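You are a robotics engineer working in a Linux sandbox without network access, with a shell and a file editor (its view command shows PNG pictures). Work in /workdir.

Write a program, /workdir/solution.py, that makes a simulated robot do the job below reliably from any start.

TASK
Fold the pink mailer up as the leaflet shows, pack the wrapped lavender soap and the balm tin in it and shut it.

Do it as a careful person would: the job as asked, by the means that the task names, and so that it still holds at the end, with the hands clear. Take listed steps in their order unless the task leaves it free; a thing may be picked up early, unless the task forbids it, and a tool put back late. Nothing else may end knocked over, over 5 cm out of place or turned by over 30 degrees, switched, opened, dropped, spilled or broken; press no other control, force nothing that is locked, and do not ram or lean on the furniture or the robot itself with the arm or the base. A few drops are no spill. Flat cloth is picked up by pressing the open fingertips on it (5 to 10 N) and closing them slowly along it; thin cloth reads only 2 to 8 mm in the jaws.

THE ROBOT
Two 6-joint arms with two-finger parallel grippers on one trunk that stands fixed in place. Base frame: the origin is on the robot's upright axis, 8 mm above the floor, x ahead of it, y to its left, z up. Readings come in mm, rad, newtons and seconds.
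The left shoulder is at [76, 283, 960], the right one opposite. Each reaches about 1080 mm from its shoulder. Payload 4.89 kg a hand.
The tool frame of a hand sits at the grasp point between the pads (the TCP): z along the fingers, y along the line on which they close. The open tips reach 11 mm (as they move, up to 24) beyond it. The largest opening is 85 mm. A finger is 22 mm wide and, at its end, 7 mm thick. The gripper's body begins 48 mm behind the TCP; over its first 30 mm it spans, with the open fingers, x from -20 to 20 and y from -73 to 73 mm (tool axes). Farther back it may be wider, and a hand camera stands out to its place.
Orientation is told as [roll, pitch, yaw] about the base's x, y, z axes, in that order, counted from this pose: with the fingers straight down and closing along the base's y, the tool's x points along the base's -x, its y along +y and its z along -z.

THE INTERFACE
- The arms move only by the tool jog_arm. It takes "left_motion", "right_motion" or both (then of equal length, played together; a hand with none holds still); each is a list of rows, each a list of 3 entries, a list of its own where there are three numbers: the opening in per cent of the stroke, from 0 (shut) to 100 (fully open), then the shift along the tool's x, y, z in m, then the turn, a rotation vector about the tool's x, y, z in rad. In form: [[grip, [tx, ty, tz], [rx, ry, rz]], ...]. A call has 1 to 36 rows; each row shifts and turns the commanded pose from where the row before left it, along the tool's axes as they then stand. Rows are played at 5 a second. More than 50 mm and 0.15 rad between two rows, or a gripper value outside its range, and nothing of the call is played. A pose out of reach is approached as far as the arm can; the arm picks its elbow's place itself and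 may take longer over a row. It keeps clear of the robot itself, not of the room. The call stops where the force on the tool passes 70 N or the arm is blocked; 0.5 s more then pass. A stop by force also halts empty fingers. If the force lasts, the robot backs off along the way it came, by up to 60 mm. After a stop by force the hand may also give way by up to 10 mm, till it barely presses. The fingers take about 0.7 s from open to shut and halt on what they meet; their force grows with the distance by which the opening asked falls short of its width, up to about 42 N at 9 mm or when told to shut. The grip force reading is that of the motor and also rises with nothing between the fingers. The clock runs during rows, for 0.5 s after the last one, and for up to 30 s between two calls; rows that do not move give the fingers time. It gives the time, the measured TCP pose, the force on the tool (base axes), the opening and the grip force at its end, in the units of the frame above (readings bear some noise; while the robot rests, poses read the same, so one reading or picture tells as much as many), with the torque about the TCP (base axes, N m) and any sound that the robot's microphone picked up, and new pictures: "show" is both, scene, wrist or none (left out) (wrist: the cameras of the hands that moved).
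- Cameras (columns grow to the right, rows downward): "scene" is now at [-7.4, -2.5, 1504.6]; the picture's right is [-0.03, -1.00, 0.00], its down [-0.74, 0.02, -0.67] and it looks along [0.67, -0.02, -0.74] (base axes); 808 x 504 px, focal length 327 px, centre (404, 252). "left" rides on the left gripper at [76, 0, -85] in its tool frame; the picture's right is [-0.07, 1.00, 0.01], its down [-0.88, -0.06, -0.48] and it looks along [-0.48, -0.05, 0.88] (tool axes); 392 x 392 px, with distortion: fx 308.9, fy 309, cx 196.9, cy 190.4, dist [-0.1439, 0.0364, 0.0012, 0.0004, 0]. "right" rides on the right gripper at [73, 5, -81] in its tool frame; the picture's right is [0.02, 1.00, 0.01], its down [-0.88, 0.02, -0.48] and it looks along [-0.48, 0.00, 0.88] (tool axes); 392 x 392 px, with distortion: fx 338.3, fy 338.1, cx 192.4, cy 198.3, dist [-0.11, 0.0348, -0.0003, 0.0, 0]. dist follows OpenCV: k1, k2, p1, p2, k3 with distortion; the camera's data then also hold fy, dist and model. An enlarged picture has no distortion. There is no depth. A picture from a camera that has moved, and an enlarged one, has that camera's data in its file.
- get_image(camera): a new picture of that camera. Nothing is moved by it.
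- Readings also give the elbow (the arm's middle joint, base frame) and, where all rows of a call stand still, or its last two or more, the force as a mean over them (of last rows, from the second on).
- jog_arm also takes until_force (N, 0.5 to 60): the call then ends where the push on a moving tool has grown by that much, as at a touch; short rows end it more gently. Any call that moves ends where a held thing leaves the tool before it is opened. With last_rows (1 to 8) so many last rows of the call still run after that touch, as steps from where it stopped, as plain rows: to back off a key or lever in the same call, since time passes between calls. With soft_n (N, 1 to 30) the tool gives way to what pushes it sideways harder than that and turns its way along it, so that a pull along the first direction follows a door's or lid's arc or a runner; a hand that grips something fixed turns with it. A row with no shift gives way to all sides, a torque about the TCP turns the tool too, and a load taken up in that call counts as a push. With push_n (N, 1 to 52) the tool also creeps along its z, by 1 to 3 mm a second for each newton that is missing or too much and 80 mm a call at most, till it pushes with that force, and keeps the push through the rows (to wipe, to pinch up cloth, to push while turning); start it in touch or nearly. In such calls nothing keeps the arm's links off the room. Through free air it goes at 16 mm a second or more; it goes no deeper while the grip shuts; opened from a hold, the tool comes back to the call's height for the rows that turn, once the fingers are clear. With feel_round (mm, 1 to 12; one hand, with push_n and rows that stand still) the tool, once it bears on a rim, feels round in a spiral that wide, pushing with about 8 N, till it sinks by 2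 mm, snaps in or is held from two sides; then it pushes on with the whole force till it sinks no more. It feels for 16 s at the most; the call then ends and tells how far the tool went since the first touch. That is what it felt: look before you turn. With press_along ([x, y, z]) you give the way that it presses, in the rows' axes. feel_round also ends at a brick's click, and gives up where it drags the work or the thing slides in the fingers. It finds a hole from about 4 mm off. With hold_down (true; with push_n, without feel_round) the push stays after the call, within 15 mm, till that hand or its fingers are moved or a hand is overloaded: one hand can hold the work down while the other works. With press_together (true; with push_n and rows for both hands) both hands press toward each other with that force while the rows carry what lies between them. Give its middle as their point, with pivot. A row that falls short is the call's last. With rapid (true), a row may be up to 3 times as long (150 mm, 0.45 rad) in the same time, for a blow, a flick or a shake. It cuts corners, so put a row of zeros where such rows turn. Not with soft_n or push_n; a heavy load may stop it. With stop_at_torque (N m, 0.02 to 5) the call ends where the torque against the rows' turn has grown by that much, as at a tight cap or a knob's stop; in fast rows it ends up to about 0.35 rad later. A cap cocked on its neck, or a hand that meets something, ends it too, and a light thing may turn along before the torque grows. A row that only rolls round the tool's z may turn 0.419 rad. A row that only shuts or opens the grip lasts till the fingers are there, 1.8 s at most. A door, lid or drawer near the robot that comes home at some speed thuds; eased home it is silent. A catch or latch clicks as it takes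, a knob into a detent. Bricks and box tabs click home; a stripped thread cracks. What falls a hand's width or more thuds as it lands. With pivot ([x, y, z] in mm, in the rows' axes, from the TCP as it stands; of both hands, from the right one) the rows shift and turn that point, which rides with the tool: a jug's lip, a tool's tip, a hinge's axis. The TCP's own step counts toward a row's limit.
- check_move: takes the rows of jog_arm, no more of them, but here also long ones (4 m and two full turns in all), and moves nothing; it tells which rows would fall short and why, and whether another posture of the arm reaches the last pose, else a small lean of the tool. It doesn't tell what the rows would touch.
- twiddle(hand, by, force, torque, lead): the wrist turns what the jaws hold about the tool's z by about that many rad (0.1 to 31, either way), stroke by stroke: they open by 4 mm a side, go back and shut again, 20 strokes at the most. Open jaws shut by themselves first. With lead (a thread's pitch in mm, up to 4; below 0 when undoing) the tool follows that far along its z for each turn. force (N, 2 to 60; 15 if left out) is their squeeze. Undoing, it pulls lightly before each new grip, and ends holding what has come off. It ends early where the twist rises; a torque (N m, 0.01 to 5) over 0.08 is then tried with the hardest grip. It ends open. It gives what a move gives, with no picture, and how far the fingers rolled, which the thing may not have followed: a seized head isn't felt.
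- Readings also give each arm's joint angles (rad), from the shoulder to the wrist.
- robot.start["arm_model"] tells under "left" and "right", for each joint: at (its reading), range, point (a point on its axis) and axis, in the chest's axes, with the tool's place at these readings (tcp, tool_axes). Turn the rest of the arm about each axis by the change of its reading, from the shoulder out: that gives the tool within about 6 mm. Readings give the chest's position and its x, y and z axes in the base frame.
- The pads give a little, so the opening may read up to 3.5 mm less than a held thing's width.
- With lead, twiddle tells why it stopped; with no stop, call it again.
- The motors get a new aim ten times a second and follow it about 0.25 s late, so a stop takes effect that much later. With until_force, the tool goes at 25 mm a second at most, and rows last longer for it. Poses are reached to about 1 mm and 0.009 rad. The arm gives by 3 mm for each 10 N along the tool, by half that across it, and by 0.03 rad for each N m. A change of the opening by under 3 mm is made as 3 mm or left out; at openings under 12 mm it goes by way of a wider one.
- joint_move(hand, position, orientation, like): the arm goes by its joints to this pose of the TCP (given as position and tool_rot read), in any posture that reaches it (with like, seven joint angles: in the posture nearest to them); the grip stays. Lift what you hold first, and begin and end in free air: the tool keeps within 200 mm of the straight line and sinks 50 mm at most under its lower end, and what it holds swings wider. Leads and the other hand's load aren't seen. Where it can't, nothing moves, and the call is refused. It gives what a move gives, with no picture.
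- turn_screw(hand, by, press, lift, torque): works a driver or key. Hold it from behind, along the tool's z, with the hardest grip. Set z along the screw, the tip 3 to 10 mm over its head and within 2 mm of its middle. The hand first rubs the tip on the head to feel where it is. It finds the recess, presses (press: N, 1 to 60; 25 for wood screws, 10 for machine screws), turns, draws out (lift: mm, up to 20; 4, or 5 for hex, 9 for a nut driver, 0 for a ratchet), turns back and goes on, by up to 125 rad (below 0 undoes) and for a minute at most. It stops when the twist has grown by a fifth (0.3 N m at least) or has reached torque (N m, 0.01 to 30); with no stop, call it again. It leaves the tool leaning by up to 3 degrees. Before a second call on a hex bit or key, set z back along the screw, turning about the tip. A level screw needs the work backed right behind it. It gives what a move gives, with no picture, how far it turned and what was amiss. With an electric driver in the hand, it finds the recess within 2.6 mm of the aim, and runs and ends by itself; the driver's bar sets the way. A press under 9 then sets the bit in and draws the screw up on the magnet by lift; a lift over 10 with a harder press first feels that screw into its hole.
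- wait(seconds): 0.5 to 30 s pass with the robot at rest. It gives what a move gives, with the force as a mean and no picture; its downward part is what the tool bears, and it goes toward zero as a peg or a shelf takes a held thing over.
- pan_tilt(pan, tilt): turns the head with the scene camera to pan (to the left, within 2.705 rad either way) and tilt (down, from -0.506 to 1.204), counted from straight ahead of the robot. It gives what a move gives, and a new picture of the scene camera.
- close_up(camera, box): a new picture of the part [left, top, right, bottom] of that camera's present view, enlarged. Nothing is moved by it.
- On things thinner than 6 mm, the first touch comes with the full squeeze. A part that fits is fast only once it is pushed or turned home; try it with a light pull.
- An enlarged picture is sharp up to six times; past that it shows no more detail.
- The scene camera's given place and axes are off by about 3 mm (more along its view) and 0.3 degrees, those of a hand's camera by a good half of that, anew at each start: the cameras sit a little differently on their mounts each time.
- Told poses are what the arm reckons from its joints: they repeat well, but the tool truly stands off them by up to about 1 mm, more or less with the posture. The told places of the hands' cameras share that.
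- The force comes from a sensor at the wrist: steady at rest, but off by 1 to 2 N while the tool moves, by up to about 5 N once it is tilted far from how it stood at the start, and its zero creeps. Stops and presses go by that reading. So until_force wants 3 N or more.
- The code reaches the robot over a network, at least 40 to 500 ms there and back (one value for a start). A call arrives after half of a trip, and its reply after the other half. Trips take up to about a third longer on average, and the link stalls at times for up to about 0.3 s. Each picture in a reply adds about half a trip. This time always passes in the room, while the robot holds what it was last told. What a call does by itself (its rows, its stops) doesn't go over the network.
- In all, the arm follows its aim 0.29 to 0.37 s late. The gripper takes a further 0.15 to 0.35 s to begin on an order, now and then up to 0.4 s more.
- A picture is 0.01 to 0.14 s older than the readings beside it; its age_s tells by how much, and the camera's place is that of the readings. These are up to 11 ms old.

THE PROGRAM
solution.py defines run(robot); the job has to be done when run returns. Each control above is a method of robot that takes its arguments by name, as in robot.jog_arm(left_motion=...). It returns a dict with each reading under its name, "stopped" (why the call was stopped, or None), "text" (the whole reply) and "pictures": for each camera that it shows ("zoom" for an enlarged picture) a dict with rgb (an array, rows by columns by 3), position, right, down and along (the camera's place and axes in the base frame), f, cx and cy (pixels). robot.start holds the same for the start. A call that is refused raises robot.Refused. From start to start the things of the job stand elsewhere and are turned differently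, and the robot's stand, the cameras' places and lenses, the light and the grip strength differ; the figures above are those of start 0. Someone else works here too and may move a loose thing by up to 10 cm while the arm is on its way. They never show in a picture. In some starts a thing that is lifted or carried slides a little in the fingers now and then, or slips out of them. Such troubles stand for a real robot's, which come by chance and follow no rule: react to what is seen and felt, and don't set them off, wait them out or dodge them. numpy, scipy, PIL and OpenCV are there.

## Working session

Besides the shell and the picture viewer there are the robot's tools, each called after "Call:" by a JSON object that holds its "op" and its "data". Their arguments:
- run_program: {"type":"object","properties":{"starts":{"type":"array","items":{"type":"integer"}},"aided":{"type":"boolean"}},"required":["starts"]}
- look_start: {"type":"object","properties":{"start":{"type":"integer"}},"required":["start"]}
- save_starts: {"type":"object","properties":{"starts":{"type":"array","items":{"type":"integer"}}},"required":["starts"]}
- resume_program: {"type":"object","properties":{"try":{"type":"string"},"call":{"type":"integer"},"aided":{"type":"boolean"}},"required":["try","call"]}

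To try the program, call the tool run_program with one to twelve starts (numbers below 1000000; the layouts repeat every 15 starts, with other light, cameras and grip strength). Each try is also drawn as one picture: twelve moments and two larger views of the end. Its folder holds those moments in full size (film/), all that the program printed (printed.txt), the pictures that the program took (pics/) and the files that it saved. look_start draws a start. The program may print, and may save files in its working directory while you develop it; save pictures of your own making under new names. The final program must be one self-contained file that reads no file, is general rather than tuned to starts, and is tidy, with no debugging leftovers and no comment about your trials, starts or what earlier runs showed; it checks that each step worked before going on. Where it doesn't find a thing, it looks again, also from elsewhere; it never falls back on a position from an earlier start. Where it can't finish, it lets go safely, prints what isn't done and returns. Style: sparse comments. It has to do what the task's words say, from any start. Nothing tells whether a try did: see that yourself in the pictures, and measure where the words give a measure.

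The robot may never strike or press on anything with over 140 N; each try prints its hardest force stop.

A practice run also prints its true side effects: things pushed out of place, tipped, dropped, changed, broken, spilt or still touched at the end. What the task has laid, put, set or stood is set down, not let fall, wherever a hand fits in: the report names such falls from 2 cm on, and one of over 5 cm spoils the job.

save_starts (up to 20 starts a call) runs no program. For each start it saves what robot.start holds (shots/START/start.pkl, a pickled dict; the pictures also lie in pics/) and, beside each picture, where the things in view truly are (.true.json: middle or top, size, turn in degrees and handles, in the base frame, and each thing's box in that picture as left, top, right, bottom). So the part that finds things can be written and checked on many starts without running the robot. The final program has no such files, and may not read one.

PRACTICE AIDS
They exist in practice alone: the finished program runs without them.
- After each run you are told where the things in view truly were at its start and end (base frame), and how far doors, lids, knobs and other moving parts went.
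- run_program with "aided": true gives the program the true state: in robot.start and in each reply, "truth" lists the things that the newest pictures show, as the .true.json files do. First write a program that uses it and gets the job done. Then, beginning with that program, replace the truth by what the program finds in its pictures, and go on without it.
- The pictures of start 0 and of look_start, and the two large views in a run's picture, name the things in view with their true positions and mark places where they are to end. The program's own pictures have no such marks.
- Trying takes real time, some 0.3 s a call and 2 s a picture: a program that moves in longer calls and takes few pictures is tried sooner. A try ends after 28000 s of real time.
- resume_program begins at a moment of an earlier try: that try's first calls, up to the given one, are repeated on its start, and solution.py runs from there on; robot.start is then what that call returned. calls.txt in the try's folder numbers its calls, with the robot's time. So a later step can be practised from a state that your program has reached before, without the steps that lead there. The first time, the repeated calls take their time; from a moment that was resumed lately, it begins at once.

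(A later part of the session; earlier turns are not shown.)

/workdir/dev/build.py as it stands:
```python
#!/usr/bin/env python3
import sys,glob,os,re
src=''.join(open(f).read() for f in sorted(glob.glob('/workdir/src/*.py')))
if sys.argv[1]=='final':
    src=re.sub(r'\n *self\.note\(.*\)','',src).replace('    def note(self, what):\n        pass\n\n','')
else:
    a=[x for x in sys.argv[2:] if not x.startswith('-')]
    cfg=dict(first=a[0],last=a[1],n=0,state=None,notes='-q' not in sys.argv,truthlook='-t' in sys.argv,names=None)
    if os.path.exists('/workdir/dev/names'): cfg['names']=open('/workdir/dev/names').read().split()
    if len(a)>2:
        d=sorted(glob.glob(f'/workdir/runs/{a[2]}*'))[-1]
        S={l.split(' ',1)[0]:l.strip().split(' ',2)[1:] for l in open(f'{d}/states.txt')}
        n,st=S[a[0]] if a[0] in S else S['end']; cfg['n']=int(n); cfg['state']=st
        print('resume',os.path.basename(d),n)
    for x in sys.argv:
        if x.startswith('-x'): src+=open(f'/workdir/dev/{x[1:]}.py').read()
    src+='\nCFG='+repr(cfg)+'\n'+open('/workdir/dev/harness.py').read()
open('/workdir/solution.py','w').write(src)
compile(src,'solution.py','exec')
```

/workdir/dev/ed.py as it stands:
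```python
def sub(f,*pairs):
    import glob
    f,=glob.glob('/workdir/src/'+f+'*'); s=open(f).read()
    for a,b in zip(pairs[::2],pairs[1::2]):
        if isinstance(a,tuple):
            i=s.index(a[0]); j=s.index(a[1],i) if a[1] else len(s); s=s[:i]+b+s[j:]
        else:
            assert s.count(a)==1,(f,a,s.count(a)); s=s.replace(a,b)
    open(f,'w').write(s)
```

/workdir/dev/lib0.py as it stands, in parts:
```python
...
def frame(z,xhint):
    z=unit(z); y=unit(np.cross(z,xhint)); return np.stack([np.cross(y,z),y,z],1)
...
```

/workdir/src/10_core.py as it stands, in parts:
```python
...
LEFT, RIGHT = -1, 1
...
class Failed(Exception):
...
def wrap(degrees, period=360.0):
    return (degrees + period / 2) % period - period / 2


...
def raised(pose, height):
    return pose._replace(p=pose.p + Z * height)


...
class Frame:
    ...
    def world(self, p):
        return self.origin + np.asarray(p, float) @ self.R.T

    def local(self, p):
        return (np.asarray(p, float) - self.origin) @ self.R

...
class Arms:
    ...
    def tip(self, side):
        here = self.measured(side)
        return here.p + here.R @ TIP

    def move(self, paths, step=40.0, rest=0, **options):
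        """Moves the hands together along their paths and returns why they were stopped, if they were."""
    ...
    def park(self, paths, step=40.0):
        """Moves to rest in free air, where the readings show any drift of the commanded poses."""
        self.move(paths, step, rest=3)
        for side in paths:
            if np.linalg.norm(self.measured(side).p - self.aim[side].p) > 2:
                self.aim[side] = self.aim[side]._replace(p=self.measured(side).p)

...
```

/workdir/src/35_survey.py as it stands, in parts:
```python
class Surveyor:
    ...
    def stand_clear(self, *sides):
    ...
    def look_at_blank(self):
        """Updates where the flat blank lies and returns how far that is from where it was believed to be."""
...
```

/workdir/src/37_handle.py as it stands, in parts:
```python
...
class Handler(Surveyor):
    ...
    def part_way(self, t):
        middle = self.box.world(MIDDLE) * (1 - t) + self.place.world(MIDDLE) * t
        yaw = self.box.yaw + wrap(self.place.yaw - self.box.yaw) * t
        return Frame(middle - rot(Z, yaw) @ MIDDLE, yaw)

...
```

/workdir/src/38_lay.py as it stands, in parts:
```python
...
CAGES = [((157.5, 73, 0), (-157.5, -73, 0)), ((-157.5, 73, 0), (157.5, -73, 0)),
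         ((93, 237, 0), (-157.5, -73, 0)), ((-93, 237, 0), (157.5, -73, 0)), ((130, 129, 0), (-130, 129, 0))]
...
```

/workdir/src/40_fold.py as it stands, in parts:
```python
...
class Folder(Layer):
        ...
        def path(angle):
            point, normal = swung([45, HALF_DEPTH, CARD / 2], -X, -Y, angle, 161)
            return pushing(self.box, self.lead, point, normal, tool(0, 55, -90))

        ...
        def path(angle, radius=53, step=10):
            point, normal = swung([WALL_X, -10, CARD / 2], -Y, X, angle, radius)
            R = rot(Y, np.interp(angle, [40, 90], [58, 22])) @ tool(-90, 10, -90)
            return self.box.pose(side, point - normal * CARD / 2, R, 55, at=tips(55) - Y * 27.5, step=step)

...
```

```bash
cd /workdir && python3 - <<'E'
import sys; sys.path.insert(0,'dev')
from ed import sub
sub('10','def park(self, paths, step=40.0):','def park(self, paths, step=40.0, tolerance=2.0):',
 'self.aim[side].p) > 2:\n                self.aim[side] = self.aim[side]._replace(p=self.measured','self.aim[side].p) > tolerance:\n                self.aim[side] = self.aim[side]._replace(p=self.measured')
sub('35','''

class Surveyor:''','''

FROM_EDGE = 83.0


class Surveyor:''','-30, 30), 83, 0]','-30, 30), FROM_EDGE, 0]')
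sub('38','''                tip = [*frame.world(corners[side])[:2], self.table[side] + 0.5]
''','''                tip = frame.world(corners[side])
                # The tips brush the table, but pass just over its edge.
                tip[2] = self.table[side] + np.interp(self.place.local(tip)[1] + FROM_EDGE, (0, 25), (1, -1.5))
''',
('    def lay_out(self):',''),'''    def in_place(self):
        x, y, _ = self.place.local(self.box.origin)
        return abs(x) < 20 and abs(y) < 9 and abs(wrap(self.box.yaw - self.place.yaw)) < 4.5

    def slide(self, cages):
        paths = max(map(self.stroke, cages), key=lambda paths: len(paths[LEFT]))
        if len(paths[LEFT]) < 2:
            raise Failed("the mailer lies out of reach")
        self.arms.park({side: [raised(path[0], 235), raised(path[0], 15)] for side, path in paths.items()},
                       step=48, tolerance=0)
        self.arms.move({side: [path[0]._replace(step=5), path[0], *path, path[-1],
                               raised(path[-1], 15)._replace(step=5)] for side, path in paths.items()})
        self.box = self.part_way((len(paths[LEFT]) - 1) / 20)
        self.stand_clear()
        self.look_at_blank()

    def lay_out(self):
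        for first in [0, 1] * 5 + [2, 3, 4] * 2:
            if not self.in_place():
                self.slide(CAGES[first:] + CAGES[:first])
        if not self.in_place():
            raise Failed("the mailer does not slide to the table's edge")
        self.place = self.box
''')
E
python3 dev/build.py dev survey lay -q; cat dev/r
```

```text
#!/usr/bin/env python3
# dev/r [run prefix]: calls per step and anything unusual
import sys,glob,re,os
n=sys.argv[1] if len(sys.argv)>1 else sorted(os.listdir('/workdir/runs'))[-1][:3]
for d in sorted(glob.glob(f'/workdir/runs/{n}*')):
    t=open(d+'/log.txt').read(); out=[]
    for p in re.split(r'^=(?=\w)',t,flags=re.M)[1:]:
        name=p.split()[0]; k=len(re.findall(r' look \[| blank:',p)); s=p.count('squeezed'); f=len(re.findall(r' (soap|tin): ',p))
        if k!=(2 if name=='pack' else 1) and name!='room' or s>1: out.append(f'{name}:{k}'+(f'/s{s}' if s else ''))
        if f>4: out.append(f'{name}:f{f}')
    print(d[14:],*out,'slid',*re.findall(r'slid (\S+)',t),*re.findall(r't=\d+ real=\d+',t))
    for l in t.split('\n'):
        if re.search(r'trouble|Error|Failed|: None|#\d+ (?!heard: click)',l): print('   ',l.strip()[:170])
```

Call:
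{"op": "run_program", "data": {"starts": [220,30,32,35], "aided": true}}

```text
start 220: the program ran to its end; ended at 194 s after 73 calls; force stops 0; side effects: none; picture: runs/059_start220/film.png
truly, at the start (base frame, mm): pink mailer middle [874.0, -4.0, 736.0], turned 91.0 degrees; wrapped lavender soap middle [951.0, 375.0, 746.0], turned -110.0 degrees; pink mailer inside top [870.0, -4.0, 738.0], turned 91.0 degrees; balm tin middle [801.0, -282.0, 744.0], turned -33.0 degrees; pink mailer left lid wing middle [702.0, -113.0, 736.0], turned to 0.0 degrees (shut 90.0, open 0.0); pink mailer left back ear middle [790.0, -121.0, 736.0], turned to 0.0 degrees (shut 90.0, open 0.0); pink mailer left inner wall middle [878.0, -198.0, 736.0], turned to 0.0 degrees (shut 90.0, open 0.0); pink mailer left wall top middle [878.0, -164.0, 736.0], turned to 0.0 degrees (shut 90.0, open 0.0); pink mailer left outer wall middle [877.0, -129.0, 736.0], turned to -0.0 degrees (shut 90.0, open 0.0); pink mailer tuck flap middle [617.0, -10.0, 736.0], turned to -0.0 degrees (shut 90.0, open 0.0); pink mailer lid middle [699.0, -8.0, 736.0], turned to -0.0 degrees (shut 90.0, open 0.0); pink mailer back wall middle [785.0, -6.0, 736.0], turned to -0.0 degrees (shut 90.0, open 0.0); pink mailer left front ear middle [963.0, -117.0, 736.0], turned to -0.0 degrees (shut 90.0, open 0.0)
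truly, at the end (base frame, mm): pink mailer middle [778.0, 1.0, 737.0], turned -91.0 degrees; wrapped lavender soap middle [951.0, 375.0, 746.0], turned -110.0 degrees; pink mailer inside top [782.0, 1.0, 738.0], turned -91.0 degrees; balm tin middle [1012.0, -290.0, 744.0], turned -36.0 degrees
truly, parts that move: pink mailer left lid wing turns from 90 (shut) to 0 (open) degrees: 0 at the start, 0 to 0.1 on the way, 0.1 at the end; pink mailer left back ear turns from 90 (shut) to 0 (open) degrees: 0 at the start, 0 to 0.1 on the way, 0.1 at the end; pink mailer left inner wall turns from 90 (shut) to 0 (open) degrees: 0 at the start, 0 to 0 on the way, 0 at the end; pink mailer left wall top turns from 90 (shut) to 0 (open) degrees: 0 at the start, 0 to 0 on the way, 0 at the end; pink mailer left outer wall turns from 90 (shut) to 0 (open) degrees: -0 at the start, -0 to -0 on the way, 0 at the end; pink mailer tuck flap turns from 90 (shut) to 0 (open) degrees: -0 at the start, -0 to 0.1 on the way, 0.1 at the end; pink mailer lid turns from 90 (shut) to 0 (open) degrees: -0 at the start, -0 to 0.4 on the way, 0.1 at the end; pink mailer back wall turns from 90 (shut) to 0 (open) degrees: -0 at the start, -0.2 to 0.2 on the way, -0 at the end

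start 30: the program ran to its end; ended at 193 s after 88 calls; force stops 0; side effects: none; picture: runs/059_start30/film.png
truly, at the start (base frame, mm): pink mailer middle [801.0, 145.0, 734.0], turned 147.0 degrees; wrapped lavender soap middle [742.0, 341.0, 743.0], turned 17.0 degrees; pink mailer inside top [798.0, 141.0, 735.0], turned 147.0 degrees; balm tin middle [716.0, -222.0, 741.0], turned 176.0 degrees; pink mailer tuck flap middle [661.0, -71.0, 734.0], turned to -0.0 degrees (shut 90.0, open 0.0); hair tonic bottle middle [696.0, -408.0, 807.0], turned 156.0 degrees; pink mailer right inner wall middle [638.0, 250.0, 734.0], turned to 0.0 degrees (shut 90.0, open 0.0); pink mailer right wall top middle [666.0, 231.0, 734.0], turned to 0.0 degrees (shut 90.0, open 0.0); pink mailer right outer wall middle [696.0, 213.0, 734.0], turned to -0.0 degrees (shut 90.0, open 0.0); pink mailer lid middle [706.0, -2.0, 734.0], turned to -0.0 degrees (shut 90.0, open 0.0); pink mailer right lid wing middle [617.0, 55.0, 734.0], turned to 0.0 degrees (shut 90.0, open 0.0); pink mailer right back ear middle [657.0, 134.0, 734.0], turned to 0.0 degrees (shut 90.0, open 0.0); pink mailer right front ear middle [751.0, 280.0, 734.0], turned to -0.0 degrees (shut 90.0, open 0.0); pink mailer left lid wing middle [794.0, -59.0, 734.0], turned to 0.0 degrees (shut 90.0, open 0.0); toothpaste tube middle [821.0, -373.0, 812.0], turned 33.0 degrees; pink mailer back wall middle [753.0, 71.0, 734.0], turned to -0.0 degrees (shut 90.0, open 0.0)
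truly, at the end (base frame, mm): pink mailer middle [677.0, 75.0, 734.0], turned -90.0 degrees; wrapped lavender soap middle [912.0, 393.0, 743.0], turned -2.0 degrees; pink mailer inside top [681.0, 75.0, 736.0], turned -90.0 degrees; balm tin middle [910.0, -216.0, 741.0], turned 172.0 degrees; hair tonic bottle middle [696.0, -408.0, 807.0], turned 156.0 degrees
truly, parts that move: pink mailer tuck flap turns from 90 (shut) to 0 (open) degrees: -0 at the start, -0 to -0 on the way, 0 at the end; pink mailer right inner wall turns from 90 (shut) to 0 (open) degrees: 0 at the start, 0 to 0 on the way, 0 at the end; pink mailer right wall top turns from 90 (shut) to 0 (open) degrees: 0 at the start, 0 to 0 on the way, 0 at the end; pink mailer right outer wall turns from 90 (shut) to 0 (open) degrees: -0 at the start, -0 to -0 on the way, -0 at the end; pink mailer lid turns from 90 (shut) to 0 (open) degrees: -0 at the start, -0 to -0 on the way, 0 at the end; pink mailer right lid wing turns from 90 (shut) to 0 (open) degrees: 0 at the start, 0 to 0 on the way, 0 at the end; pink mailer right back ear turns from 90 (shut) to 0 (open) degrees: 0 at the start, 0 to 0 on the way, 0 at the end; pink mailer right front ear turns from 90 (shut) to 0 (open) degrees: -0 at the start, -0 to 0.8 on the way, 0.8 at the end

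start 32: the program ran to its end; ended at 184 s after 73 calls; force stops 0; side effects: none; picture: runs/059_start32/film.png
truly, at the start (base frame, mm): pink mailer middle [827.0, 41.0, 742.0], turned 30.0 degrees; wrapped lavender soap middle [930.0, 285.0, 750.0], turned 39.0 degrees; pink mailer inside top [825.0, 44.0, 744.0], turned 30.0 degrees; balm tin middle [884.0, -280.0, 750.0], turned 74.0 degrees; pink mailer left inner wall middle [659.0, -55.0, 742.0], turned to -0.0 degrees (shut 90.0, open 0.0); pink mailer left front ear middle [770.0, -91.0, 742.0], turned to -0.0 degrees (shut 90.0, open 0.0); pink mailer left wall top middle [688.0, -38.0, 742.0], turned to -0.0 degrees (shut 90.0, open 0.0); pink mailer left outer wall middle [719.0, -21.0, 742.0], turned to -0.0 degrees (shut 90.0, open 0.0); pink mailer left back ear middle [684.0, 59.0, 742.0], turned to 0.0 degrees (shut 90.0, open 0.0); pink mailer front wall middle [871.0, -36.0, 742.0], turned to 0.0 degrees (shut 90.0, open 0.0); pink mailer left lid wing middle [649.0, 141.0, 742.0], turned to -0.0 degrees (shut 90.0, open 0.0); pink mailer back wall middle [784.0, 117.0, 742.0], turned to -0.0 degrees (shut 90.0, open 0.0)
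truly, at the end (base frame, mm): pink mailer middle [776.0, 51.0, 742.0], turned -93.0 degrees; wrapped lavender soap middle [1017.0, 329.0, 750.0], turned -5.0 degrees; pink mailer inside top [780.0, 50.0, 744.0], turned -93.0 degrees; balm tin middle [884.0, -280.0, 750.0], turned 74.0 degrees
truly, parts that move: pink mailer left inner wall turns from 90 (shut) to 0 (open) degrees: -0 at the start, -0 to -0 on the way, -0 at the end; pink mailer left front ear turns from 90 (shut) to 0 (open) degrees: -0 at the start, -0 to -0 on the way, 0 at the end; pink mailer left wall top turns from 90 (shut) to 0 (open) degrees: -0 at the start, -0 to 0.1 on the way, 0.1 at the end; pink mailer left outer wall turns from 90 (shut) to 0 (open) degrees: -0 at the start, -1.5 to -0 on the way, -0 at the end; pink mailer left back ear turns from 90 (shut) to 0 (open) degrees: 0 at the start, 0 to 0 on the way, 0 at the end; pink mailer front wall turns from 90 (shut) to 0 (open) degrees: 0 at the start, 0 to 0 on the way, -0 at the end; pink mailer left lid wing turns from 90 (shut) to 0 (open) degrees: -0 at the start, -0 to 0.1 on the way, 0.1 at the end; pink mailer back wall turns from 90 (shut) to 0 (open) degrees: -0 at the start, -0.4 to -0 on the way, -0 at the end

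start 35: the program ran to its end; ended at 144 s after 68 calls; force stops 0; side effects: none; picture: runs/059_start35/film.png
truly, at the start (base frame, mm): pink mailer middle [819.0, -48.0, 749.0], turned 153.0 degrees; wrapped lavender soap middle [808.0, -388.0, 758.0], turned 39.0 degrees; pink mailer inside top [817.0, -51.0, 751.0], turned 153.0 degrees; balm tin middle [905.0, 284.0, 756.0], turned 108.0 degrees; pink mailer right lid wing middle [646.0, -155.0, 749.0], turned to 0.0 degrees (shut 90.0, open 0.0); pink mailer tuck flap middle [702.0, -277.0, 749.0], turned to -0.0 degrees (shut 90.0, open 0.0); pink mailer lid middle [740.0, -203.0, 749.0], turned to -0.0 degrees (shut 90.0, open 0.0); pink mailer right back ear middle [677.0, -72.0, 749.0], turned to 0.0 degrees (shut 90.0, open 0.0); pink mailer back wall middle [779.0, -126.0, 749.0], turned to -0.0 degrees (shut 90.0, open 0.0); pink mailer right wall top middle [676.0, 25.0, 749.0], turned to 0.0 degrees (shut 90.0, open 0.0); pink mailer right outer wall middle [707.0, 9.0, 749.0], turned to -0.0 degrees (shut 90.0, open 0.0); pink mailer right inner wall middle [646.0, 41.0, 749.0], turned to 0.0 degrees (shut 90.0, open 0.0); pink mailer left lid wing middle [833.0, -251.0, 749.0], turned to 0.0 degrees (shut 90.0, open 0.0)
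truly, at the end (base frame, mm): pink mailer middle [682.0, -57.0, 749.0], turned -88.0 degrees; wrapped lavender soap middle [930.0, -402.0, 758.0], turned 2.0 degrees; pink mailer inside top [686.0, -57.0, 751.0], turned -88.0 degrees; balm tin middle [905.0, 284.0, 756.0], turned 108.0 degrees; bath salt jar middle [763.0, 417.0, 818.0], turned -59.0 degrees
truly, parts that move: pink mailer right lid wing turns from 90 (shut) to 0 (open) degrees: 0 at the start, 0 to 0.2 on the way, 0.2 at the end; pink mailer tuck flap turns from 90 (shut) to 0 (open) degrees: -0 at the start, -0.1 to -0 on the way, 0 at the end; pink mailer lid turns from 90 (shut) to 0 (open) degrees: -0 at the start, -0 to 0.1 on the way, -0 at the end; pink mailer right back ear turns from 90 (shut) to 0 (open) degrees: 0 at the start, 0 to 0 on the way, 0 at the end; pink mailer back wall turns from 90 (shut) to 0 (open) degrees: -0 at the start, -0 to -0 on the way, -0 at the end; pink mailer right wall top turns from 90 (shut) to 0 (open) degrees: 0 at the start, 0 to 0 on the way, 0 at the end; pink mailer right outer wall turns from 90 (shut) to 0 (open) degrees: -0 at the start, -0 to -0 on the way, -0 at the end; pink mailer right inner wall turns from 90 (shut) to 0 (open) degrees: 0 at the start, 0 to 0 on the way, 0 at the end
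```

```bash
cd /workdir && for d in runs/059*; do echo $d; sed -n '/=lay/,$p' $d/log.txt | cut -c1-200; done
```

```text
runs/059_start220
=lay 56
  62 blank:  | m(-1,-1,1)y-0 
  67 blank:  | m(-2,0,1)y-0 
  72 blank:  | m(-1,1,1)y0 
== done t=194 real=136
runs/059_start30
=lay 76
  81 blank:  | m(1,0,0)y-0 
  87 blank:  | m(0,-1,0)y-0 
== done t=193 real=138
runs/059_start32
=lay 56
  61 blank:  | m(-1,-1,0)y0 
  67 blank:  | m(1,-2,0)y1 
  72 blank:  | m(1,-2,0)y0 
== done t=184 real=122
runs/059_start35
=lay 56
  61 blank:  | m(3,-2,0)y-1 
  67 blank:  | m(-1,-3,0)y0 
== done t=144 real=104
```

```bash
cd /workdir && python3 dev/build.py final && cp solution.py bak/final_060.py && cp -r src bak/src_060 && awk 'length>120' solution.py; wc -l solution.py
```

```text
1311 solution.py
```

Call:
{"op": "run_program", "data": {"starts": [241,243,245,246,247,248,250,251,252,253]}}

```text
start 241: the program ran to its end; ended at 657 s after 298 calls; force stops 0; side effects: none; picture: runs/060_start241/film.png
truly, at the start (base frame, mm): pink mailer middle [761.0, 19.0, 732.0], turned -135.0 degrees; wrapped lavender soap middle [875.0, 333.0, 740.0], turned -176.0 degrees; pink mailer inside top [764.0, 16.0, 734.0], turned -135.0 degrees; balm tin middle [941.0, -371.0, 740.0], turned -143.0 degrees; pink mailer right lid wing middle [810.0, -179.0, 732.0], turned to 0.0 degrees (shut 90.0, open 0.0); pink mailer right back ear middle [741.0, -123.0, 732.0], turned to 0.0 degrees (shut 90.0, open 0.0); pink mailer right inner wall middle [624.0, -118.0, 732.0], turned to 0.0 degrees (shut 90.0, open 0.0); pink mailer right wall top middle [648.0, -94.0, 732.0], turned to 0.0 degrees (shut 90.0, open 0.0); pink mailer right outer wall middle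 [673.0, -69.0, 732.0], turned to -0.0 degrees (shut 90.0, open 0.0); pink mailer lid middle [884.0, -105.0, 732.0], turned to -0.0 degrees (shut 90.0, open 0.0); pink mailer left front ear middle [781.0, 162.0, 732.0], turned to -0.0 degrees (shut 90.0, open 0.0); pink mailer tuck flap middle [943.0, -163.0, 732.0], turned to -0.0 degrees (shut 90.0, open 0.0); pink mailer back wall middle [823.0, -43.0, 732.0], turned to -0.0 degrees (shut 90.0, open 0.0); bath salt jar middle [1007.0, -511.0, 801.0], turned 108.0 degrees; pink mailer front wall middle [699.0, 81.0, 732.0], turned to 0.0 degrees (shut 90.0, open 0.0); pink mailer right front ear middle [619.0, -1.0, 732.0], turned to -0.0 degrees (shut 90.0, open 0.0)
truly, at the end (base frame, mm): pink mailer middle [714.0, -11.0, 732.0], turned -105.0 degrees; wrapped lavender soap middle [728.0, 4.0, 743.0], turned 164.0 degrees
truly, parts that move: pink mailer right lid wing turns from 90 (shut) to 0 (open) degrees: 0 at the start, -1.5 to 152.7 on the way, 89 at the end; pink mailer right back ear turns from 90 (shut) to 0 (open) degrees: 0 at the start, -77.6 to 156.7 on the way, 89.5 at the end; pink mailer right inner wall turns from 90 (shut) to 0 (open) degrees: 0 at the start, 0 to 110.5 on the way, 87.2 at the end; pink mailer right wall top turns from 90 (shut) to 0 (open) degrees: 0 at the start, 0 to 99.3 on the way, 92.1 at the end; pink mailer right outer wall turns from 90 (shut) to 0 (open) degrees: -0 at the start, -0 to 90.4 on the way, 89.6 at the end; pink mailer lid turns from 90 (shut) to 0 (open) degrees: -0 at the start, -19.4 to 90.8 on the way, 90.8 at the end; pink mailer left front ear turns from 90 (shut) to 0 (open) degrees: -0 at the start, -78.9 to 156.1 on the way, 89.5 at the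 end; pink mailer tuck flap turns from 90 (shut) to 0 (open) degrees: -0 at the start, -0.3 to 117.9 on the way, 88.8 at the end
The mailer is folded, packed and shut.

start 243: the program ran to its end; ended at 789 s after 319 calls; force stops 0; side effects: none; picture: runs/060_start243/film.png
truly, at the start (base frame, mm): pink mailer middle [751.0, -35.0, 744.0], turned -119.0 degrees; wrapped lavender soap middle [719.0, 285.0, 752.0], turned 59.0 degrees; pink mailer inside top [755.0, -37.0, 746.0], turned -119.0 degrees; balm tin middle [683.0, -391.0, 752.0], turned 176.0 degrees; pink mailer left front ear middle [731.0, 108.0, 744.0], turned to -0.0 degrees (shut 90.0, open 0.0); hair tonic bottle middle [666.0, 473.0, 818.0], turned 71.0 degrees; pink mailer left inner wall middle [845.0, 135.0, 744.0], turned to 0.0 degrees (shut 90.0, open 0.0); hair gel tube middle [700.0, -565.0, 825.0], turned 43.0 degrees; pink mailer left wall top middle [829.0, 105.0, 744.0], turned to 0.0 degrees (shut 90.0, open 0.0); pink mailer left outer wall middle [812.0, 75.0, 744.0], turned to -0.0 degrees (shut 90.0, open 0.0); pink mailer front wall middle [675.0, 8.0, 744.0], turned to 0.0 degrees (shut 90.0, open 0.0); pink mailer right inner wall middle [657.0, -204.0, 744.0], turned to 0.0 degrees (shut 90.0, open 0.0); pink mailer right wall top middle [674.0, -174.0, 744.0], turned to 0.0 degrees (shut 90.0, open 0.0); pink mailer right outer wall middle [691.0, -144.0, 744.0], turned to -0.0 degrees (shut 90.0, open 0.0); pink mailer left back ear middle [883.0, 24.0, 744.0], turned to 0.0 degrees (shut 90.0, open 0.0); pink mailer right back ear middle [771.0, -177.0, 744.0], turned to 0.0 degrees (shut 90.0, open 0.0)
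truly, at the end (base frame, mm): pink mailer middle [674.0, -31.0, 744.0], turned -88.0 degrees; wrapped lavender soap middle [679.0, -14.0, 755.0], turned 3.0 degrees; pink mailer inside top [678.0, -31.0, 746.0], turned -88.0 degrees; hair tonic bottle middle [666.0, 473.0, 818.0], turned 71.0 degrees; hair gel tube middle [700.0, -565.0, 825.0], turned 43.0 degrees
truly, parts that move: pink mailer left front ear turns from 90 (shut) to 0 (open) degrees: -0 at the start, -78.9 to 157.7 on the way, 89.5 at the end; pink mailer left inner wall turns from 90 (shut) to 0 (open) degrees: 0 at the start, 0 to 109.7 on the way, 91.9 at the end; pink mailer left wall top turns from 90 (shut) to 0 (open) degrees: 0 at the start, -0.3 to 98.2 on the way, 87.4 at the end; pink mailer left outer wall turns from 90 (shut) to 0 (open) degrees: -0 at the start, -0 to 90.4 on the way, 89.6 at the end; pink mailer front wall turns from 90 (shut) to 0 (open) degrees: 0 at the start, 0 to 161.9 on the way, 89.3 at the end; pink mailer right inner wall turns from 90 (shut) to 0 (open) degrees: 0 at the start, 0 to 109.6 on the way, 90.1 at the end; pink mailer right wall top turns from 90 (shut) to 0 (open) degrees: 0 at the start, 0 to 98.5 on the way, 89.3 at the end; pink mailer right outer wall turns from 90 (shut) to 0 (open) degrees: -0 at the start, -0 to 90.4 on the way, 89.6 at the end
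The mailer is folded, packed and shut.

start 245: the program ran to its end; ended at 764 s after 326 calls; force stops 0; side effects: none; picture: runs/060_start245/film.png
truly, at the start (base frame, mm): pink mailer middle [819.0, -48.0, 749.0], turned 153.0 degrees; wrapped lavender soap middle [808.0, -388.0, 758.0], turned 39.0 degrees; pink mailer inside top [817.0, -51.0, 751.0], turned 153.0 degrees; balm tin middle [905.0, 284.0, 756.0], turned 108.0 degrees; bath salt jar middle [763.0, 417.0, 818.0], turned -59.0 degrees
truly, at the end (base frame, mm): pink mailer middle [693.0, -58.0, 749.0], turned -89.0 degrees; bath salt jar middle [763.0, 417.0, 818.0], turned -59.0 degrees
truly, parts that move: pink mailer back wall turns from 90 (shut) to 0 (open) degrees: -0 at the start, -0 to 162.3 on the way, 90.9 at the end; pink mailer front wall turns from 90 (shut) to 0 (open) degrees: 0 at the start, 0 to 162 on the way, 89.4 at the end; pink mailer right front ear turns from 90 (shut) to 0 (open) degrees: -0 at the start, -78.8 to 156.6 on the way, 89.5 at the end; pink mailer left back ear turns from 90 (shut) to 0 (open) degrees: 0 at the start, -72.5 to 154.5 on the way, 89.5 at the end; pink mailer lid turns from 90 (shut) to 0 (open) degrees: -0 at the start, -18.8 to 90.9 on the way, 90.9 at the end; pink mailer right outer wall turns from 90 (shut) to 0 (open) degrees: -0 at the start, -0 to 90.4 on the way, 89.6 at the end; pink mailer left lid wing turns from 90 (shut) to 0 (open) degrees: 0 at the start, 0 to 150.4 on the way, 89 at the end; pink mailer left outer wall turns from 90 (shut) to 0 (open) degrees: -0 at the start, -0 to 90.4 on the way, 89.6 at the end
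The mailer is folded, packed and shut.

start 246: the program ran to its end; ended at 707 s after 337 calls; force stops 0; side effects: none; picture: runs/060_start246/film.png
truly, at the start (base frame, mm): pink mailer middle [775.0, -53.0, 737.0], turned -125.0 degrees; wrapped lavender soap middle [802.0, 195.0, 745.0], turned -179.0 degrees; pink mailer inside top [778.0, -55.0, 738.0], turned -125.0 degrees; balm tin middle [718.0, -358.0, 745.0], turned -175.0 degrees; pink mailer right inner wall middle [664.0, -212.0, 737.0], turned to 0.0 degrees (shut 90.0, open 0.0); pink mailer right wall top middle [684.0, -184.0, 737.0], turned to 0.0 degrees (shut 90.0, open 0.0); pink mailer right outer wall middle [704.0, -155.0, 737.0], turned to -0.0 degrees (shut 90.0, open 0.0); pink mailer right front ear middle [638.0, -97.0, 737.0], turned to -0.0 degrees (shut 90.0, open 0.0); pink mailer right back ear middle [780.0, -197.0, 737.0], turned to 0.0 degrees (shut 90.0, open 0.0); pink mailer left front ear middle [770.0, 91.0, 737.0], turned to -0.0 degrees (shut 90.0, open 0.0); pink mailer right lid wing middle [858.0, -239.0, 737.0], turned to 0.0 degrees (shut 90.0, open 0.0); pink mailer front wall middle [703.0, -2.0, 737.0], turned to 0.0 degrees (shut 90.0, open 0.0); pink mailer left inner wall middle [886.0, 107.0, 737.0], turned to 0.0 degrees (shut 90.0, open 0.0); pink mailer left wall top middle [867.0, 79.0, 737.0], turned to 0.0 degrees (shut 90.0, open 0.0); pink mailer left outer wall middle [847.0, 50.0, 737.0], turned to -0.0 degrees (shut 90.0, open 0.0); pink mailer back wall middle [847.0, -103.0, 737.0], turned to -0.0 degrees (shut 90.0, open 0.0)
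truly, at the end (base frame, mm): pink mailer middle [675.0, -53.0, 737.0], turned -86.0 degrees; wrapped lavender soap middle [680.0, -37.0, 748.0], turned -177.0 degrees; toilet roll middle [746.0, -593.0, 784.0], turned 112.0 degrees
truly, parts that move: pink mailer right inner wall turns from 90 (shut) to 0 (open) degrees: 0 at the start, 0 to 109.4 on the way, 90 at the end; pink mailer right wall top turns from 90 (shut) to 0 (open) degrees: 0 at the start, 0 to 98.4 on the way, 89.4 at the end; pink mailer right outer wall turns from 90 (shut) to 0 (open) degrees: -0 at the start, -0 to 90.4 on the way, 89.6 at the end; pink mailer right front ear turns from 90 (shut) to 0 (open) degrees: -0 at the start, -78.9 to 156.3 on the way, 89.5 at the end; pink mailer right back ear turns from 90 (shut) to 0 (open) degrees: 0 at the start, -77.5 to 152 on the way, 89.5 at the end; pink mailer left front ear turns from 90 (shut) to 0 (open) degrees: -0 at the start, -78.9 to 156.5 on the way, 89.5 at the end; pink mailer right lid wing turns from 90 (shut) to 0 (open) degrees: 0 at the start, -1.2 to 152.1 on the way, 89 at the end; pink mailer front wall turns from 90 (shut) to 0 (open) degrees: 0 at the start, 0 to 161.9 on the way, 89.3 at the end
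The mailer is folded, packed and shut.

start 247: the program ran to its end; ended at 786 s after 341 calls; force stops 0; side effects: none; picture: runs/060_start247/film.png
truly, at the start (base frame, mm): pink mailer middle [755.0, 5.0, 737.0], turned -117.0 degrees; wrapped lavender soap middle [760.0, -286.0, 745.0], turned -40.0 degrees; pink mailer inside top [759.0, 3.0, 738.0], turned -117.0 degrees; balm tin middle [770.0, 277.0, 745.0], turned 2.0 degrees; toothpaste tube middle [712.0, 481.0, 815.0], turned 157.0 degrees; dry shampoo can middle [777.0, -513.0, 830.0], turned 172.0 degrees; pink mailer right inner wall middle [667.0, -168.0, 737.0], turned to 0.0 degrees (shut 90.0, open 0.0); pink mailer right wall top middle [683.0, -138.0, 737.0], turned to 0.0 degrees (shut 90.0, open 0.0); pink mailer right outer wall middle [699.0, -107.0, 737.0], turned to -0.0 degrees (shut 90.0, open 0.0); pink mailer right back ear middle [781.0, -137.0, 737.0], turned to 0.0 degrees (shut 90.0, open 0.0); pink mailer left front ear middle [730.0, 147.0, 737.0], turned to -0.0 degrees (shut 90.0, open 0.0); pink mailer left inner wall middle [843.0, 178.0, 737.0], turned to 0.0 degrees (shut 90.0, open 0.0); pink mailer right lid wing middle [864.0, -168.0, 737.0], turned to 0.0 degrees (shut 90.0, open 0.0); pink mailer left wall top middle [827.0, 148.0, 737.0], turned to 0.0 degrees (shut 90.0, open 0.0); pink mailer right front ear middle [626.0, -59.0, 737.0], turned to -0.0 degrees (shut 90.0, open 0.0); pink mailer left outer wall middle [812.0, 116.0, 737.0], turned to -0.0 degrees (shut 90.0, open 0.0)
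truly, at the end (base frame, mm): pink mailer middle [697.0, -1.0, 737.0], turned -89.0 degrees; balm tin middle [717.0, 41.0, 748.0], turned 1.0 degrees; toothpaste tube middle [712.0, 481.0, 815.0], turned 157.0 degrees; dry shampoo can middle [777.0, -513.0, 830.0], turned 172.0 degrees
truly, parts that move: pink mailer right inner wall turns from 90 (shut) to 0 (open) degrees: 0 at the start, 0 to 109.7 on the way, 90.1 at the end; pink mailer right wall top turns from 90 (shut) to 0 (open) degrees: 0 at the start, -0.3 to 99.5 on the way, 89.3 at the end; pink mailer right outer wall turns from 90 (shut) to 0 (open) degrees: -0 at the start, -0 to 90.4 on the way, 89.6 at the end; pink mailer right back ear turns from 90 (shut) to 0 (open) degrees: 0 at the start, -74.4 to 157 on the way, 89.5 at the end; pink mailer left front ear turns from 90 (shut) to 0 (open) degrees: -0 at the start, -78.9 to 155.4 on the way, 89.5 at the end; pink mailer left inner wall turns from 90 (shut) to 0 (open) degrees: 0 at the start, 0 to 99.7 on the way, 85.4 at the end; pink mailer right lid wing turns from 90 (shut) to 0 (open) degrees: 0 at the start, -1.5 to 154.7 on the way, 89 at the end; pink mailer left wall top turns from 90 (shut) to 0 (open) degrees: 0 at the start, 0 to 99.5 on the way, 93.9 at the end
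The mailer is folded, packed and shut.

start 248: the program ran to its end; ended at 671 s after 309 calls; force stops 0; side effects: none; picture: runs/060_start248/film.png
truly, at the start (base frame, mm): pink mailer middle [766.0, 23.0, 750.0], turned -51.0 degrees; wrapped lavender soap middle [806.0, 481.0, 758.0], turned -15.0 degrees; pink mailer inside top [769.0, 26.0, 752.0], turned -51.0 degrees; balm tin middle [909.0, -300.0, 758.0], turned -141.0 degrees; pink mailer left inner wall middle [644.0, 174.0, 750.0], turned to -0.0 degrees (shut 90.0, open 0.0); pink mailer left wall top middle [666.0, 147.0, 750.0], turned to -0.0 degrees (shut 90.0, open 0.0); pink mailer left outer wall middle [688.0, 120.0, 750.0], turned to -0.0 degrees (shut 90.0, open 0.0); pink mailer left back ear middle [762.0, 167.0, 750.0], turned to 0.0 degrees (shut 90.0, open 0.0); pink mailer left lid wing middle [836.0, 215.0, 750.0], turned to 0.0 degrees (shut 90.0, open 0.0); pink mailer left front ear middle [627.0, 58.0, 750.0], turned to -0.0 degrees (shut 90.0, open 0.0)
truly, at the end (base frame, mm): pink mailer middle [716.0, 25.0, 750.0], turned -85.0 degrees; wrapped lavender soap middle [722.0, 42.0, 761.0], turned 5.0 degrees
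truly, parts that move: pink mailer left inner wall turns from 90 (shut) to 0 (open) degrees: -0 at the start, -0 to 109.4 on the way, 86.3 at the end; pink mailer left wall top turns from 90 (shut) to 0 (open) degrees: -0 at the start, -0 to 99.5 on the way, 93.1 at the end; pink mailer left outer wall turns from 90 (shut) to 0 (open) degrees: -0 at the start, -0 to 90.4 on the way, 89.6 at the end; pink mailer left back ear turns from 90 (shut) to 0 (open) degrees: 0 at the start, -77.4 to 155.7 on the way, 89.5 at the end; pink mailer left lid wing turns from 90 (shut) to 0 (open) degrees: 0 at the start, 0 to 156.8 on the way, 89 at the end; pink mailer left front ear turns from 90 (shut) to 0 (open) degrees: -0 at the start, -78.9 to 156.9 on the way, 89.5 at the end; pink mailer right front ear turns from 90 (shut) to 0 (open) degrees: -0 at the start, -78.9 to 156.7 on the way, 89.5 at the end; pink mailer back wall turns from 90 (shut) to 0 (open) degrees: -0 at the start, -0 to 162.5 on the way, 91.2 at the end
The mailer is folded, packed and shut.

start 250: the program ran to its end; ended at 391 s after 173 calls; force stops 0; side effects: none; picture: runs/060_start250/film.png
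truly, at the start (base frame, mm): pink mailer middle [874.0, -4.0, 736.0], turned 91.0 degrees; wrapped lavender soap middle [951.0, 375.0, 746.0], turned -110.0 degrees; pink mailer inside top [870.0, -4.0, 738.0], turned 91.0 degrees; balm tin middle [801.0, -282.0, 744.0], turned -33.0 degrees; pink mailer left lid wing middle [702.0, -113.0, 736.0], turned to 0.0 degrees (shut 90.0, open 0.0); pink mailer left back ear middle [790.0, -121.0, 736.0], turned to 0.0 degrees (shut 90.0, open 0.0); pink mailer left inner wall middle [878.0, -198.0, 736.0], turned to 0.0 degrees (shut 90.0, open 0.0); pink mailer left wall top middle [878.0, -164.0, 736.0], turned to 0.0 degrees (shut 90.0, open 0.0); pink mailer left outer wall middle [877.0, -129.0, 736.0], turned to -0.0 degrees (shut 90.0, open 0.0); pink mailer tuck flap middle [617.0, -10.0, 736.0], turned to -0.0 degrees (shut 90.0, open 0.0); pink mailer lid middle [699.0, -8.0, 736.0], turned to -0.0 degrees (shut 90.0, open 0.0); pink mailer back wall middle [785.0, -6.0, 736.0], turned to -0.0 degrees (shut 90.0, open 0.0)
truly, at the end (base frame, mm): pink mailer middle [787.0, -1.0, 764.0], turned -90.0 degrees; wrapped lavender soap middle [951.0, 375.0, 746.0], turned -110.0 degrees; balm tin middle [1010.0, -291.0, 744.0], turned -37.0 degrees
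truly, parts that move: pink mailer left lid wing turns from 90 (shut) to 0 (open) degrees: 0 at the start, 0 to 0.1 on the way, 0.1 at the end; pink mailer left back ear turns from 90 (shut) to 0 (open) degrees: 0 at the start, 0 to 0.1 on the way, 0.1 at the end; pink mailer left inner wall turns from 90 (shut) to 0 (open) degrees: 0 at the start, -5.1 to 3.9 on the way, 0.6 at the end; pink mailer left wall top turns from 90 (shut) to 0 (open) degrees: 0 at the start, -5.4 to 0.1 on the way, -1.6 at the end; pink mailer left outer wall turns from 90 (shut) to 0 (open) degrees: -0 at the start, -1.4 to 3.8 on the way, -0.2 at the end; pink mailer tuck flap turns from 90 (shut) to 0 (open) degrees: -0 at the start, -0 to 0.2 on the way, 0.2 at the end; pink mailer lid turns from 90 (shut) to 0 (open) degrees: -0 at the start, -0.1 to 0.4 on the way, 0.1 at the end; pink mailer back wall turns from 90 (shut) to 0 (open) degrees: -0 at the start, -0.6 to 75 on the way, 27.8 at the end
Stopped, as it did not stay as it should. Not done: back wall, left ears, right ears, right side wall, left side wall, packing, left wing, right wing, tuck flap, shutting the lid.

start 251: the program ran to its end; ended at 703 s after 324 calls; force stops 0; side effects: none; picture: runs/060_start251/film.png
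truly, at the start (base frame, mm): pink mailer middle [729.0, -45.0, 749.0], turned -108.0 degrees; wrapped lavender soap middle [897.0, 231.0, 758.0], turned -105.0 degrees; pink mailer inside top [733.0, -46.0, 750.0], turned -108.0 degrees; balm tin middle [892.0, -300.0, 757.0], turned 137.0 degrees; pink mailer right inner wall middle [667.0, -229.0, 749.0], turned to 0.0 degrees (shut 90.0, open 0.0); pink mailer right wall top middle [678.0, -197.0, 749.0], turned to 0.0 degrees (shut 90.0, open 0.0); pink mailer right outer wall middle [689.0, -163.0, 749.0], turned to -0.0 degrees (shut 90.0, open 0.0); pink mailer right back ear middle [775.0, -181.0, 749.0], turned to 0.0 degrees (shut 90.0, open 0.0); pink mailer right front ear middle [610.0, -127.0, 749.0], turned to -0.0 degrees (shut 90.0, open 0.0); pink mailer left front ear middle [683.0, 92.0, 749.0], turned to -0.0 degrees (shut 90.0, open 0.0); pink mailer left inner wall middle [790.0, 139.0, 749.0], turned to 0.0 degrees (shut 90.0, open 0.0); pink mailer right lid wing middle [861.0, -200.0, 749.0], turned to 0.0 degrees (shut 90.0, open 0.0); pink mailer left wall top middle [779.0, 107.0, 749.0], turned to 0.0 degrees (shut 90.0, open 0.0); pink mailer left outer wall middle [768.0, 74.0, 749.0], turned to -0.0 degrees (shut 90.0, open 0.0); pink mailer back wall middle [812.0, -73.0, 749.0], turned to -0.0 degrees (shut 90.0, open 0.0); pink mailer front wall middle [645.0, -17.0, 749.0], turned to 0.0 degrees (shut 90.0, open 0.0)
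truly, at the end (base frame, mm): pink mailer middle [695.0, -38.0, 749.0], turned -92.0 degrees; wrapped lavender soap middle [702.0, -21.0, 761.0], turned 178.0 degrees
truly, parts that move: pink mailer right inner wall turns from 90 (shut) to 0 (open) degrees: 0 at the start, 0 to 109.8 on the way, 90.6 at the end; pink mailer right wall top turns from 90 (shut) to 0 (open) degrees: 0 at the start, 0 to 99.6 on the way, 88.8 at the end; pink mailer right outer wall turns from 90 (shut) to 0 (open) degrees: -0 at the start, -0 to 90.4 on the way, 89.6 at the end; pink mailer right back ear turns from 90 (shut) to 0 (open) degrees: 0 at the start, -78.3 to 157.4 on the way, 89.5 at the end; pink mailer right front ear turns from 90 (shut) to 0 (open) degrees: -0 at the start, -78.9 to 156 on the way, 89.5 at the end; pink mailer left front ear turns from 90 (shut) to 0 (open) degrees: -0 at the start, -78.9 to 157.2 on the way, 89.5 at the end; pink mailer left inner wall turns from 90 (shut) to 0 (open) degrees: 0 at the start, 0 to 109.6 on the way, 90.3 at the end; pink mailer right lid wing turns from 90 (shut) to 0 (open) degrees: 0 at the start, -1.1 to 153.8 on the way, 89 at the end
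The mailer is folded, packed and shut.

start 252: the program ran to its end; ended at 784 s after 346 calls; force stops 0; side effects: none; picture: runs/060_start252/film.png
truly, at the start (base frame, mm): pink mailer middle [781.0, -121.0, 740.0], turned -112.0 degrees; wrapped lavender soap middle [1040.0, 276.0, 749.0], turned -90.0 degrees; pink mailer inside top [785.0, -123.0, 742.0], turned -112.0 degrees; balm tin middle [904.0, -405.0, 748.0], turned 15.0 degrees; pink mailer right front ear middle [658.0, -196.0, 740.0], turned to -0.0 degrees (shut 90.0, open 0.0); pink mailer right inner wall middle [710.0, -302.0, 740.0], turned to 0.0 degrees (shut 90.0, open 0.0); pink mailer right wall top middle [722.0, -270.0, 740.0], turned to 0.0 degrees (shut 90.0, open 0.0); pink mailer right outer wall middle [735.0, -238.0, 740.0], turned to -0.0 degrees (shut 90.0, open 0.0); pink mailer front wall middle [700.0, -89.0, 740.0], turned to 0.0 degrees (shut 90.0, open 0.0); pink mailer right back ear middle [819.0, -260.0, 740.0], turned to 0.0 degrees (shut 90.0, open 0.0); pink mailer back wall middle [863.0, -154.0, 740.0], turned to -0.0 degrees (shut 90.0, open 0.0)
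truly, at the end (base frame, mm): pink mailer middle [740.0, -114.0, 740.0], turned -90.0 degrees; wrapped lavender soap middle [746.0, -98.0, 752.0], turned 0.0 degrees
truly, parts that move: pink mailer right front ear turns from 90 (shut) to 0 (open) degrees: -0 at the start, -78.9 to 154.1 on the way, 89.5 at the end; pink mailer right inner wall turns from 90 (shut) to 0 (open) degrees: 0 at the start, 0 to 109.7 on the way, 92.6 at the end; pink mailer right wall top turns from 90 (shut) to 0 (open) degrees: 0 at the start, 0 to 99.5 on the way, 86.7 at the end; pink mailer right outer wall turns from 90 (shut) to 0 (open) degrees: -0 at the start, -0 to 90.4 on the way, 89.6 at the end; pink mailer front wall turns from 90 (shut) to 0 (open) degrees: 0 at the start, 0 to 162.1 on the way, 89.2 at the end; pink mailer right back ear turns from 90 (shut) to 0 (open) degrees: 0 at the start, -72 to 155.4 on the way, 89.5 at the end; pink mailer back wall turns from 90 (shut) to 0 (open) degrees: -0 at the start, -0 to 162.5 on the way, 91.1 at the end; pink mailer left outer wall turns from 90 (shut) to 0 (open) degrees: -0 at the start, -0 to 90.4 on the way, 89.6 at the end
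The mailer is folded, packed and shut.

start 253: the program ran to its end; ended at 888 s after 387 calls; force stops 0; side effects: none; picture: runs/060_start253/film.png
truly, at the start (base frame, mm): pink mailer middle [741.0, 118.0, 735.0], turned -84.0 degrees; wrapped lavender soap middle [732.0, -189.0, 743.0], turned 122.0 degrees; pink mailer inside top [745.0, 118.0, 737.0], turned -84.0 degrees; balm tin middle [868.0, 316.0, 742.0], turned -11.0 degrees; shoe spray can middle [763.0, -377.0, 811.0], turned 122.0 degrees; pink mailer right inner wall middle [762.0, -75.0, 735.0], turned to 0.0 degrees (shut 90.0, open 0.0); pink mailer right wall top middle [758.0, -41.0, 735.0], turned to 0.0 degrees (shut 90.0, open 0.0); pink mailer right front ear middle [667.0, -6.0, 735.0], turned to -0.0 degrees (shut 90.0, open 0.0); pink mailer right outer wall middle [754.0, -6.0, 735.0], turned to -0.0 degrees (shut 90.0, open 0.0); pink mailer left inner wall middle [720.0, 311.0, 735.0], turned to 0.0 degrees (shut 90.0, open 0.0); pink mailer left front ear middle [643.0, 223.0, 735.0], turned to -0.0 degrees (shut 90.0, open 0.0); pink mailer left wall top middle [724.0, 277.0, 735.0], turned to 0.0 degrees (shut 90.0, open 0.0); pink mailer left outer wall middle [728.0, 242.0, 735.0], turned to -0.0 degrees (shut 90.0, open 0.0); pink mailer right back ear middle [839.0, 13.0, 735.0], turned to 0.0 degrees (shut 90.0, open 0.0); pink mailer front wall middle [654.0, 109.0, 735.0], turned to 0.0 degrees (shut 90.0, open 0.0); pink mailer left back ear middle [815.0, 241.0, 735.0], turned to 0.0 degrees (shut 90.0, open 0.0)
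truly, at the end (base frame, mm): pink mailer middle [707.0, 94.0, 735.0], turned -92.0 degrees; balm tin middle [730.0, 135.0, 745.0], turned -9.0 degrees
truly, parts that move: pink mailer right inner wall turns from 90 (shut) to 0 (open) degrees: 0 at the start, -7.8 to 110.6 on the way, 86.3 at the end; pink mailer right wall top turns from 90 (shut) to 0 (open) degrees: 0 at the start, -6.6 to 99.3 on the way, 93 at the end; pink mailer right front ear turns from 90 (shut) to 0 (open) degrees: -0 at the start, -78.9 to 158.3 on the way, 89.5 at the end; pink mailer right outer wall turns from 90 (shut) to 0 (open) degrees: -0 at the start, -1.5 to 90.4 on the way, 89.6 at the end; pink mailer left inner wall turns from 90 (shut) to 0 (open) degrees: 0 at the start, 0 to 109.7 on the way, 92.7 at the end; pink mailer left front ear turns from 90 (shut) to 0 (open) degrees: -0 at the start, -78.9 to 155.5 on the way, 89.5 at the end; pink mailer left wall top turns from 90 (shut) to 0 (open) degrees: 0 at the start, 0 to 98.7 on the way, 86.6 at the end; pink mailer left outer wall turns from 90 (shut) to 0 (open) degrees: -0 at the start, -0 to 90.4 on the way, 89.6 at the end
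The mailer is folded, packed and shut.
```

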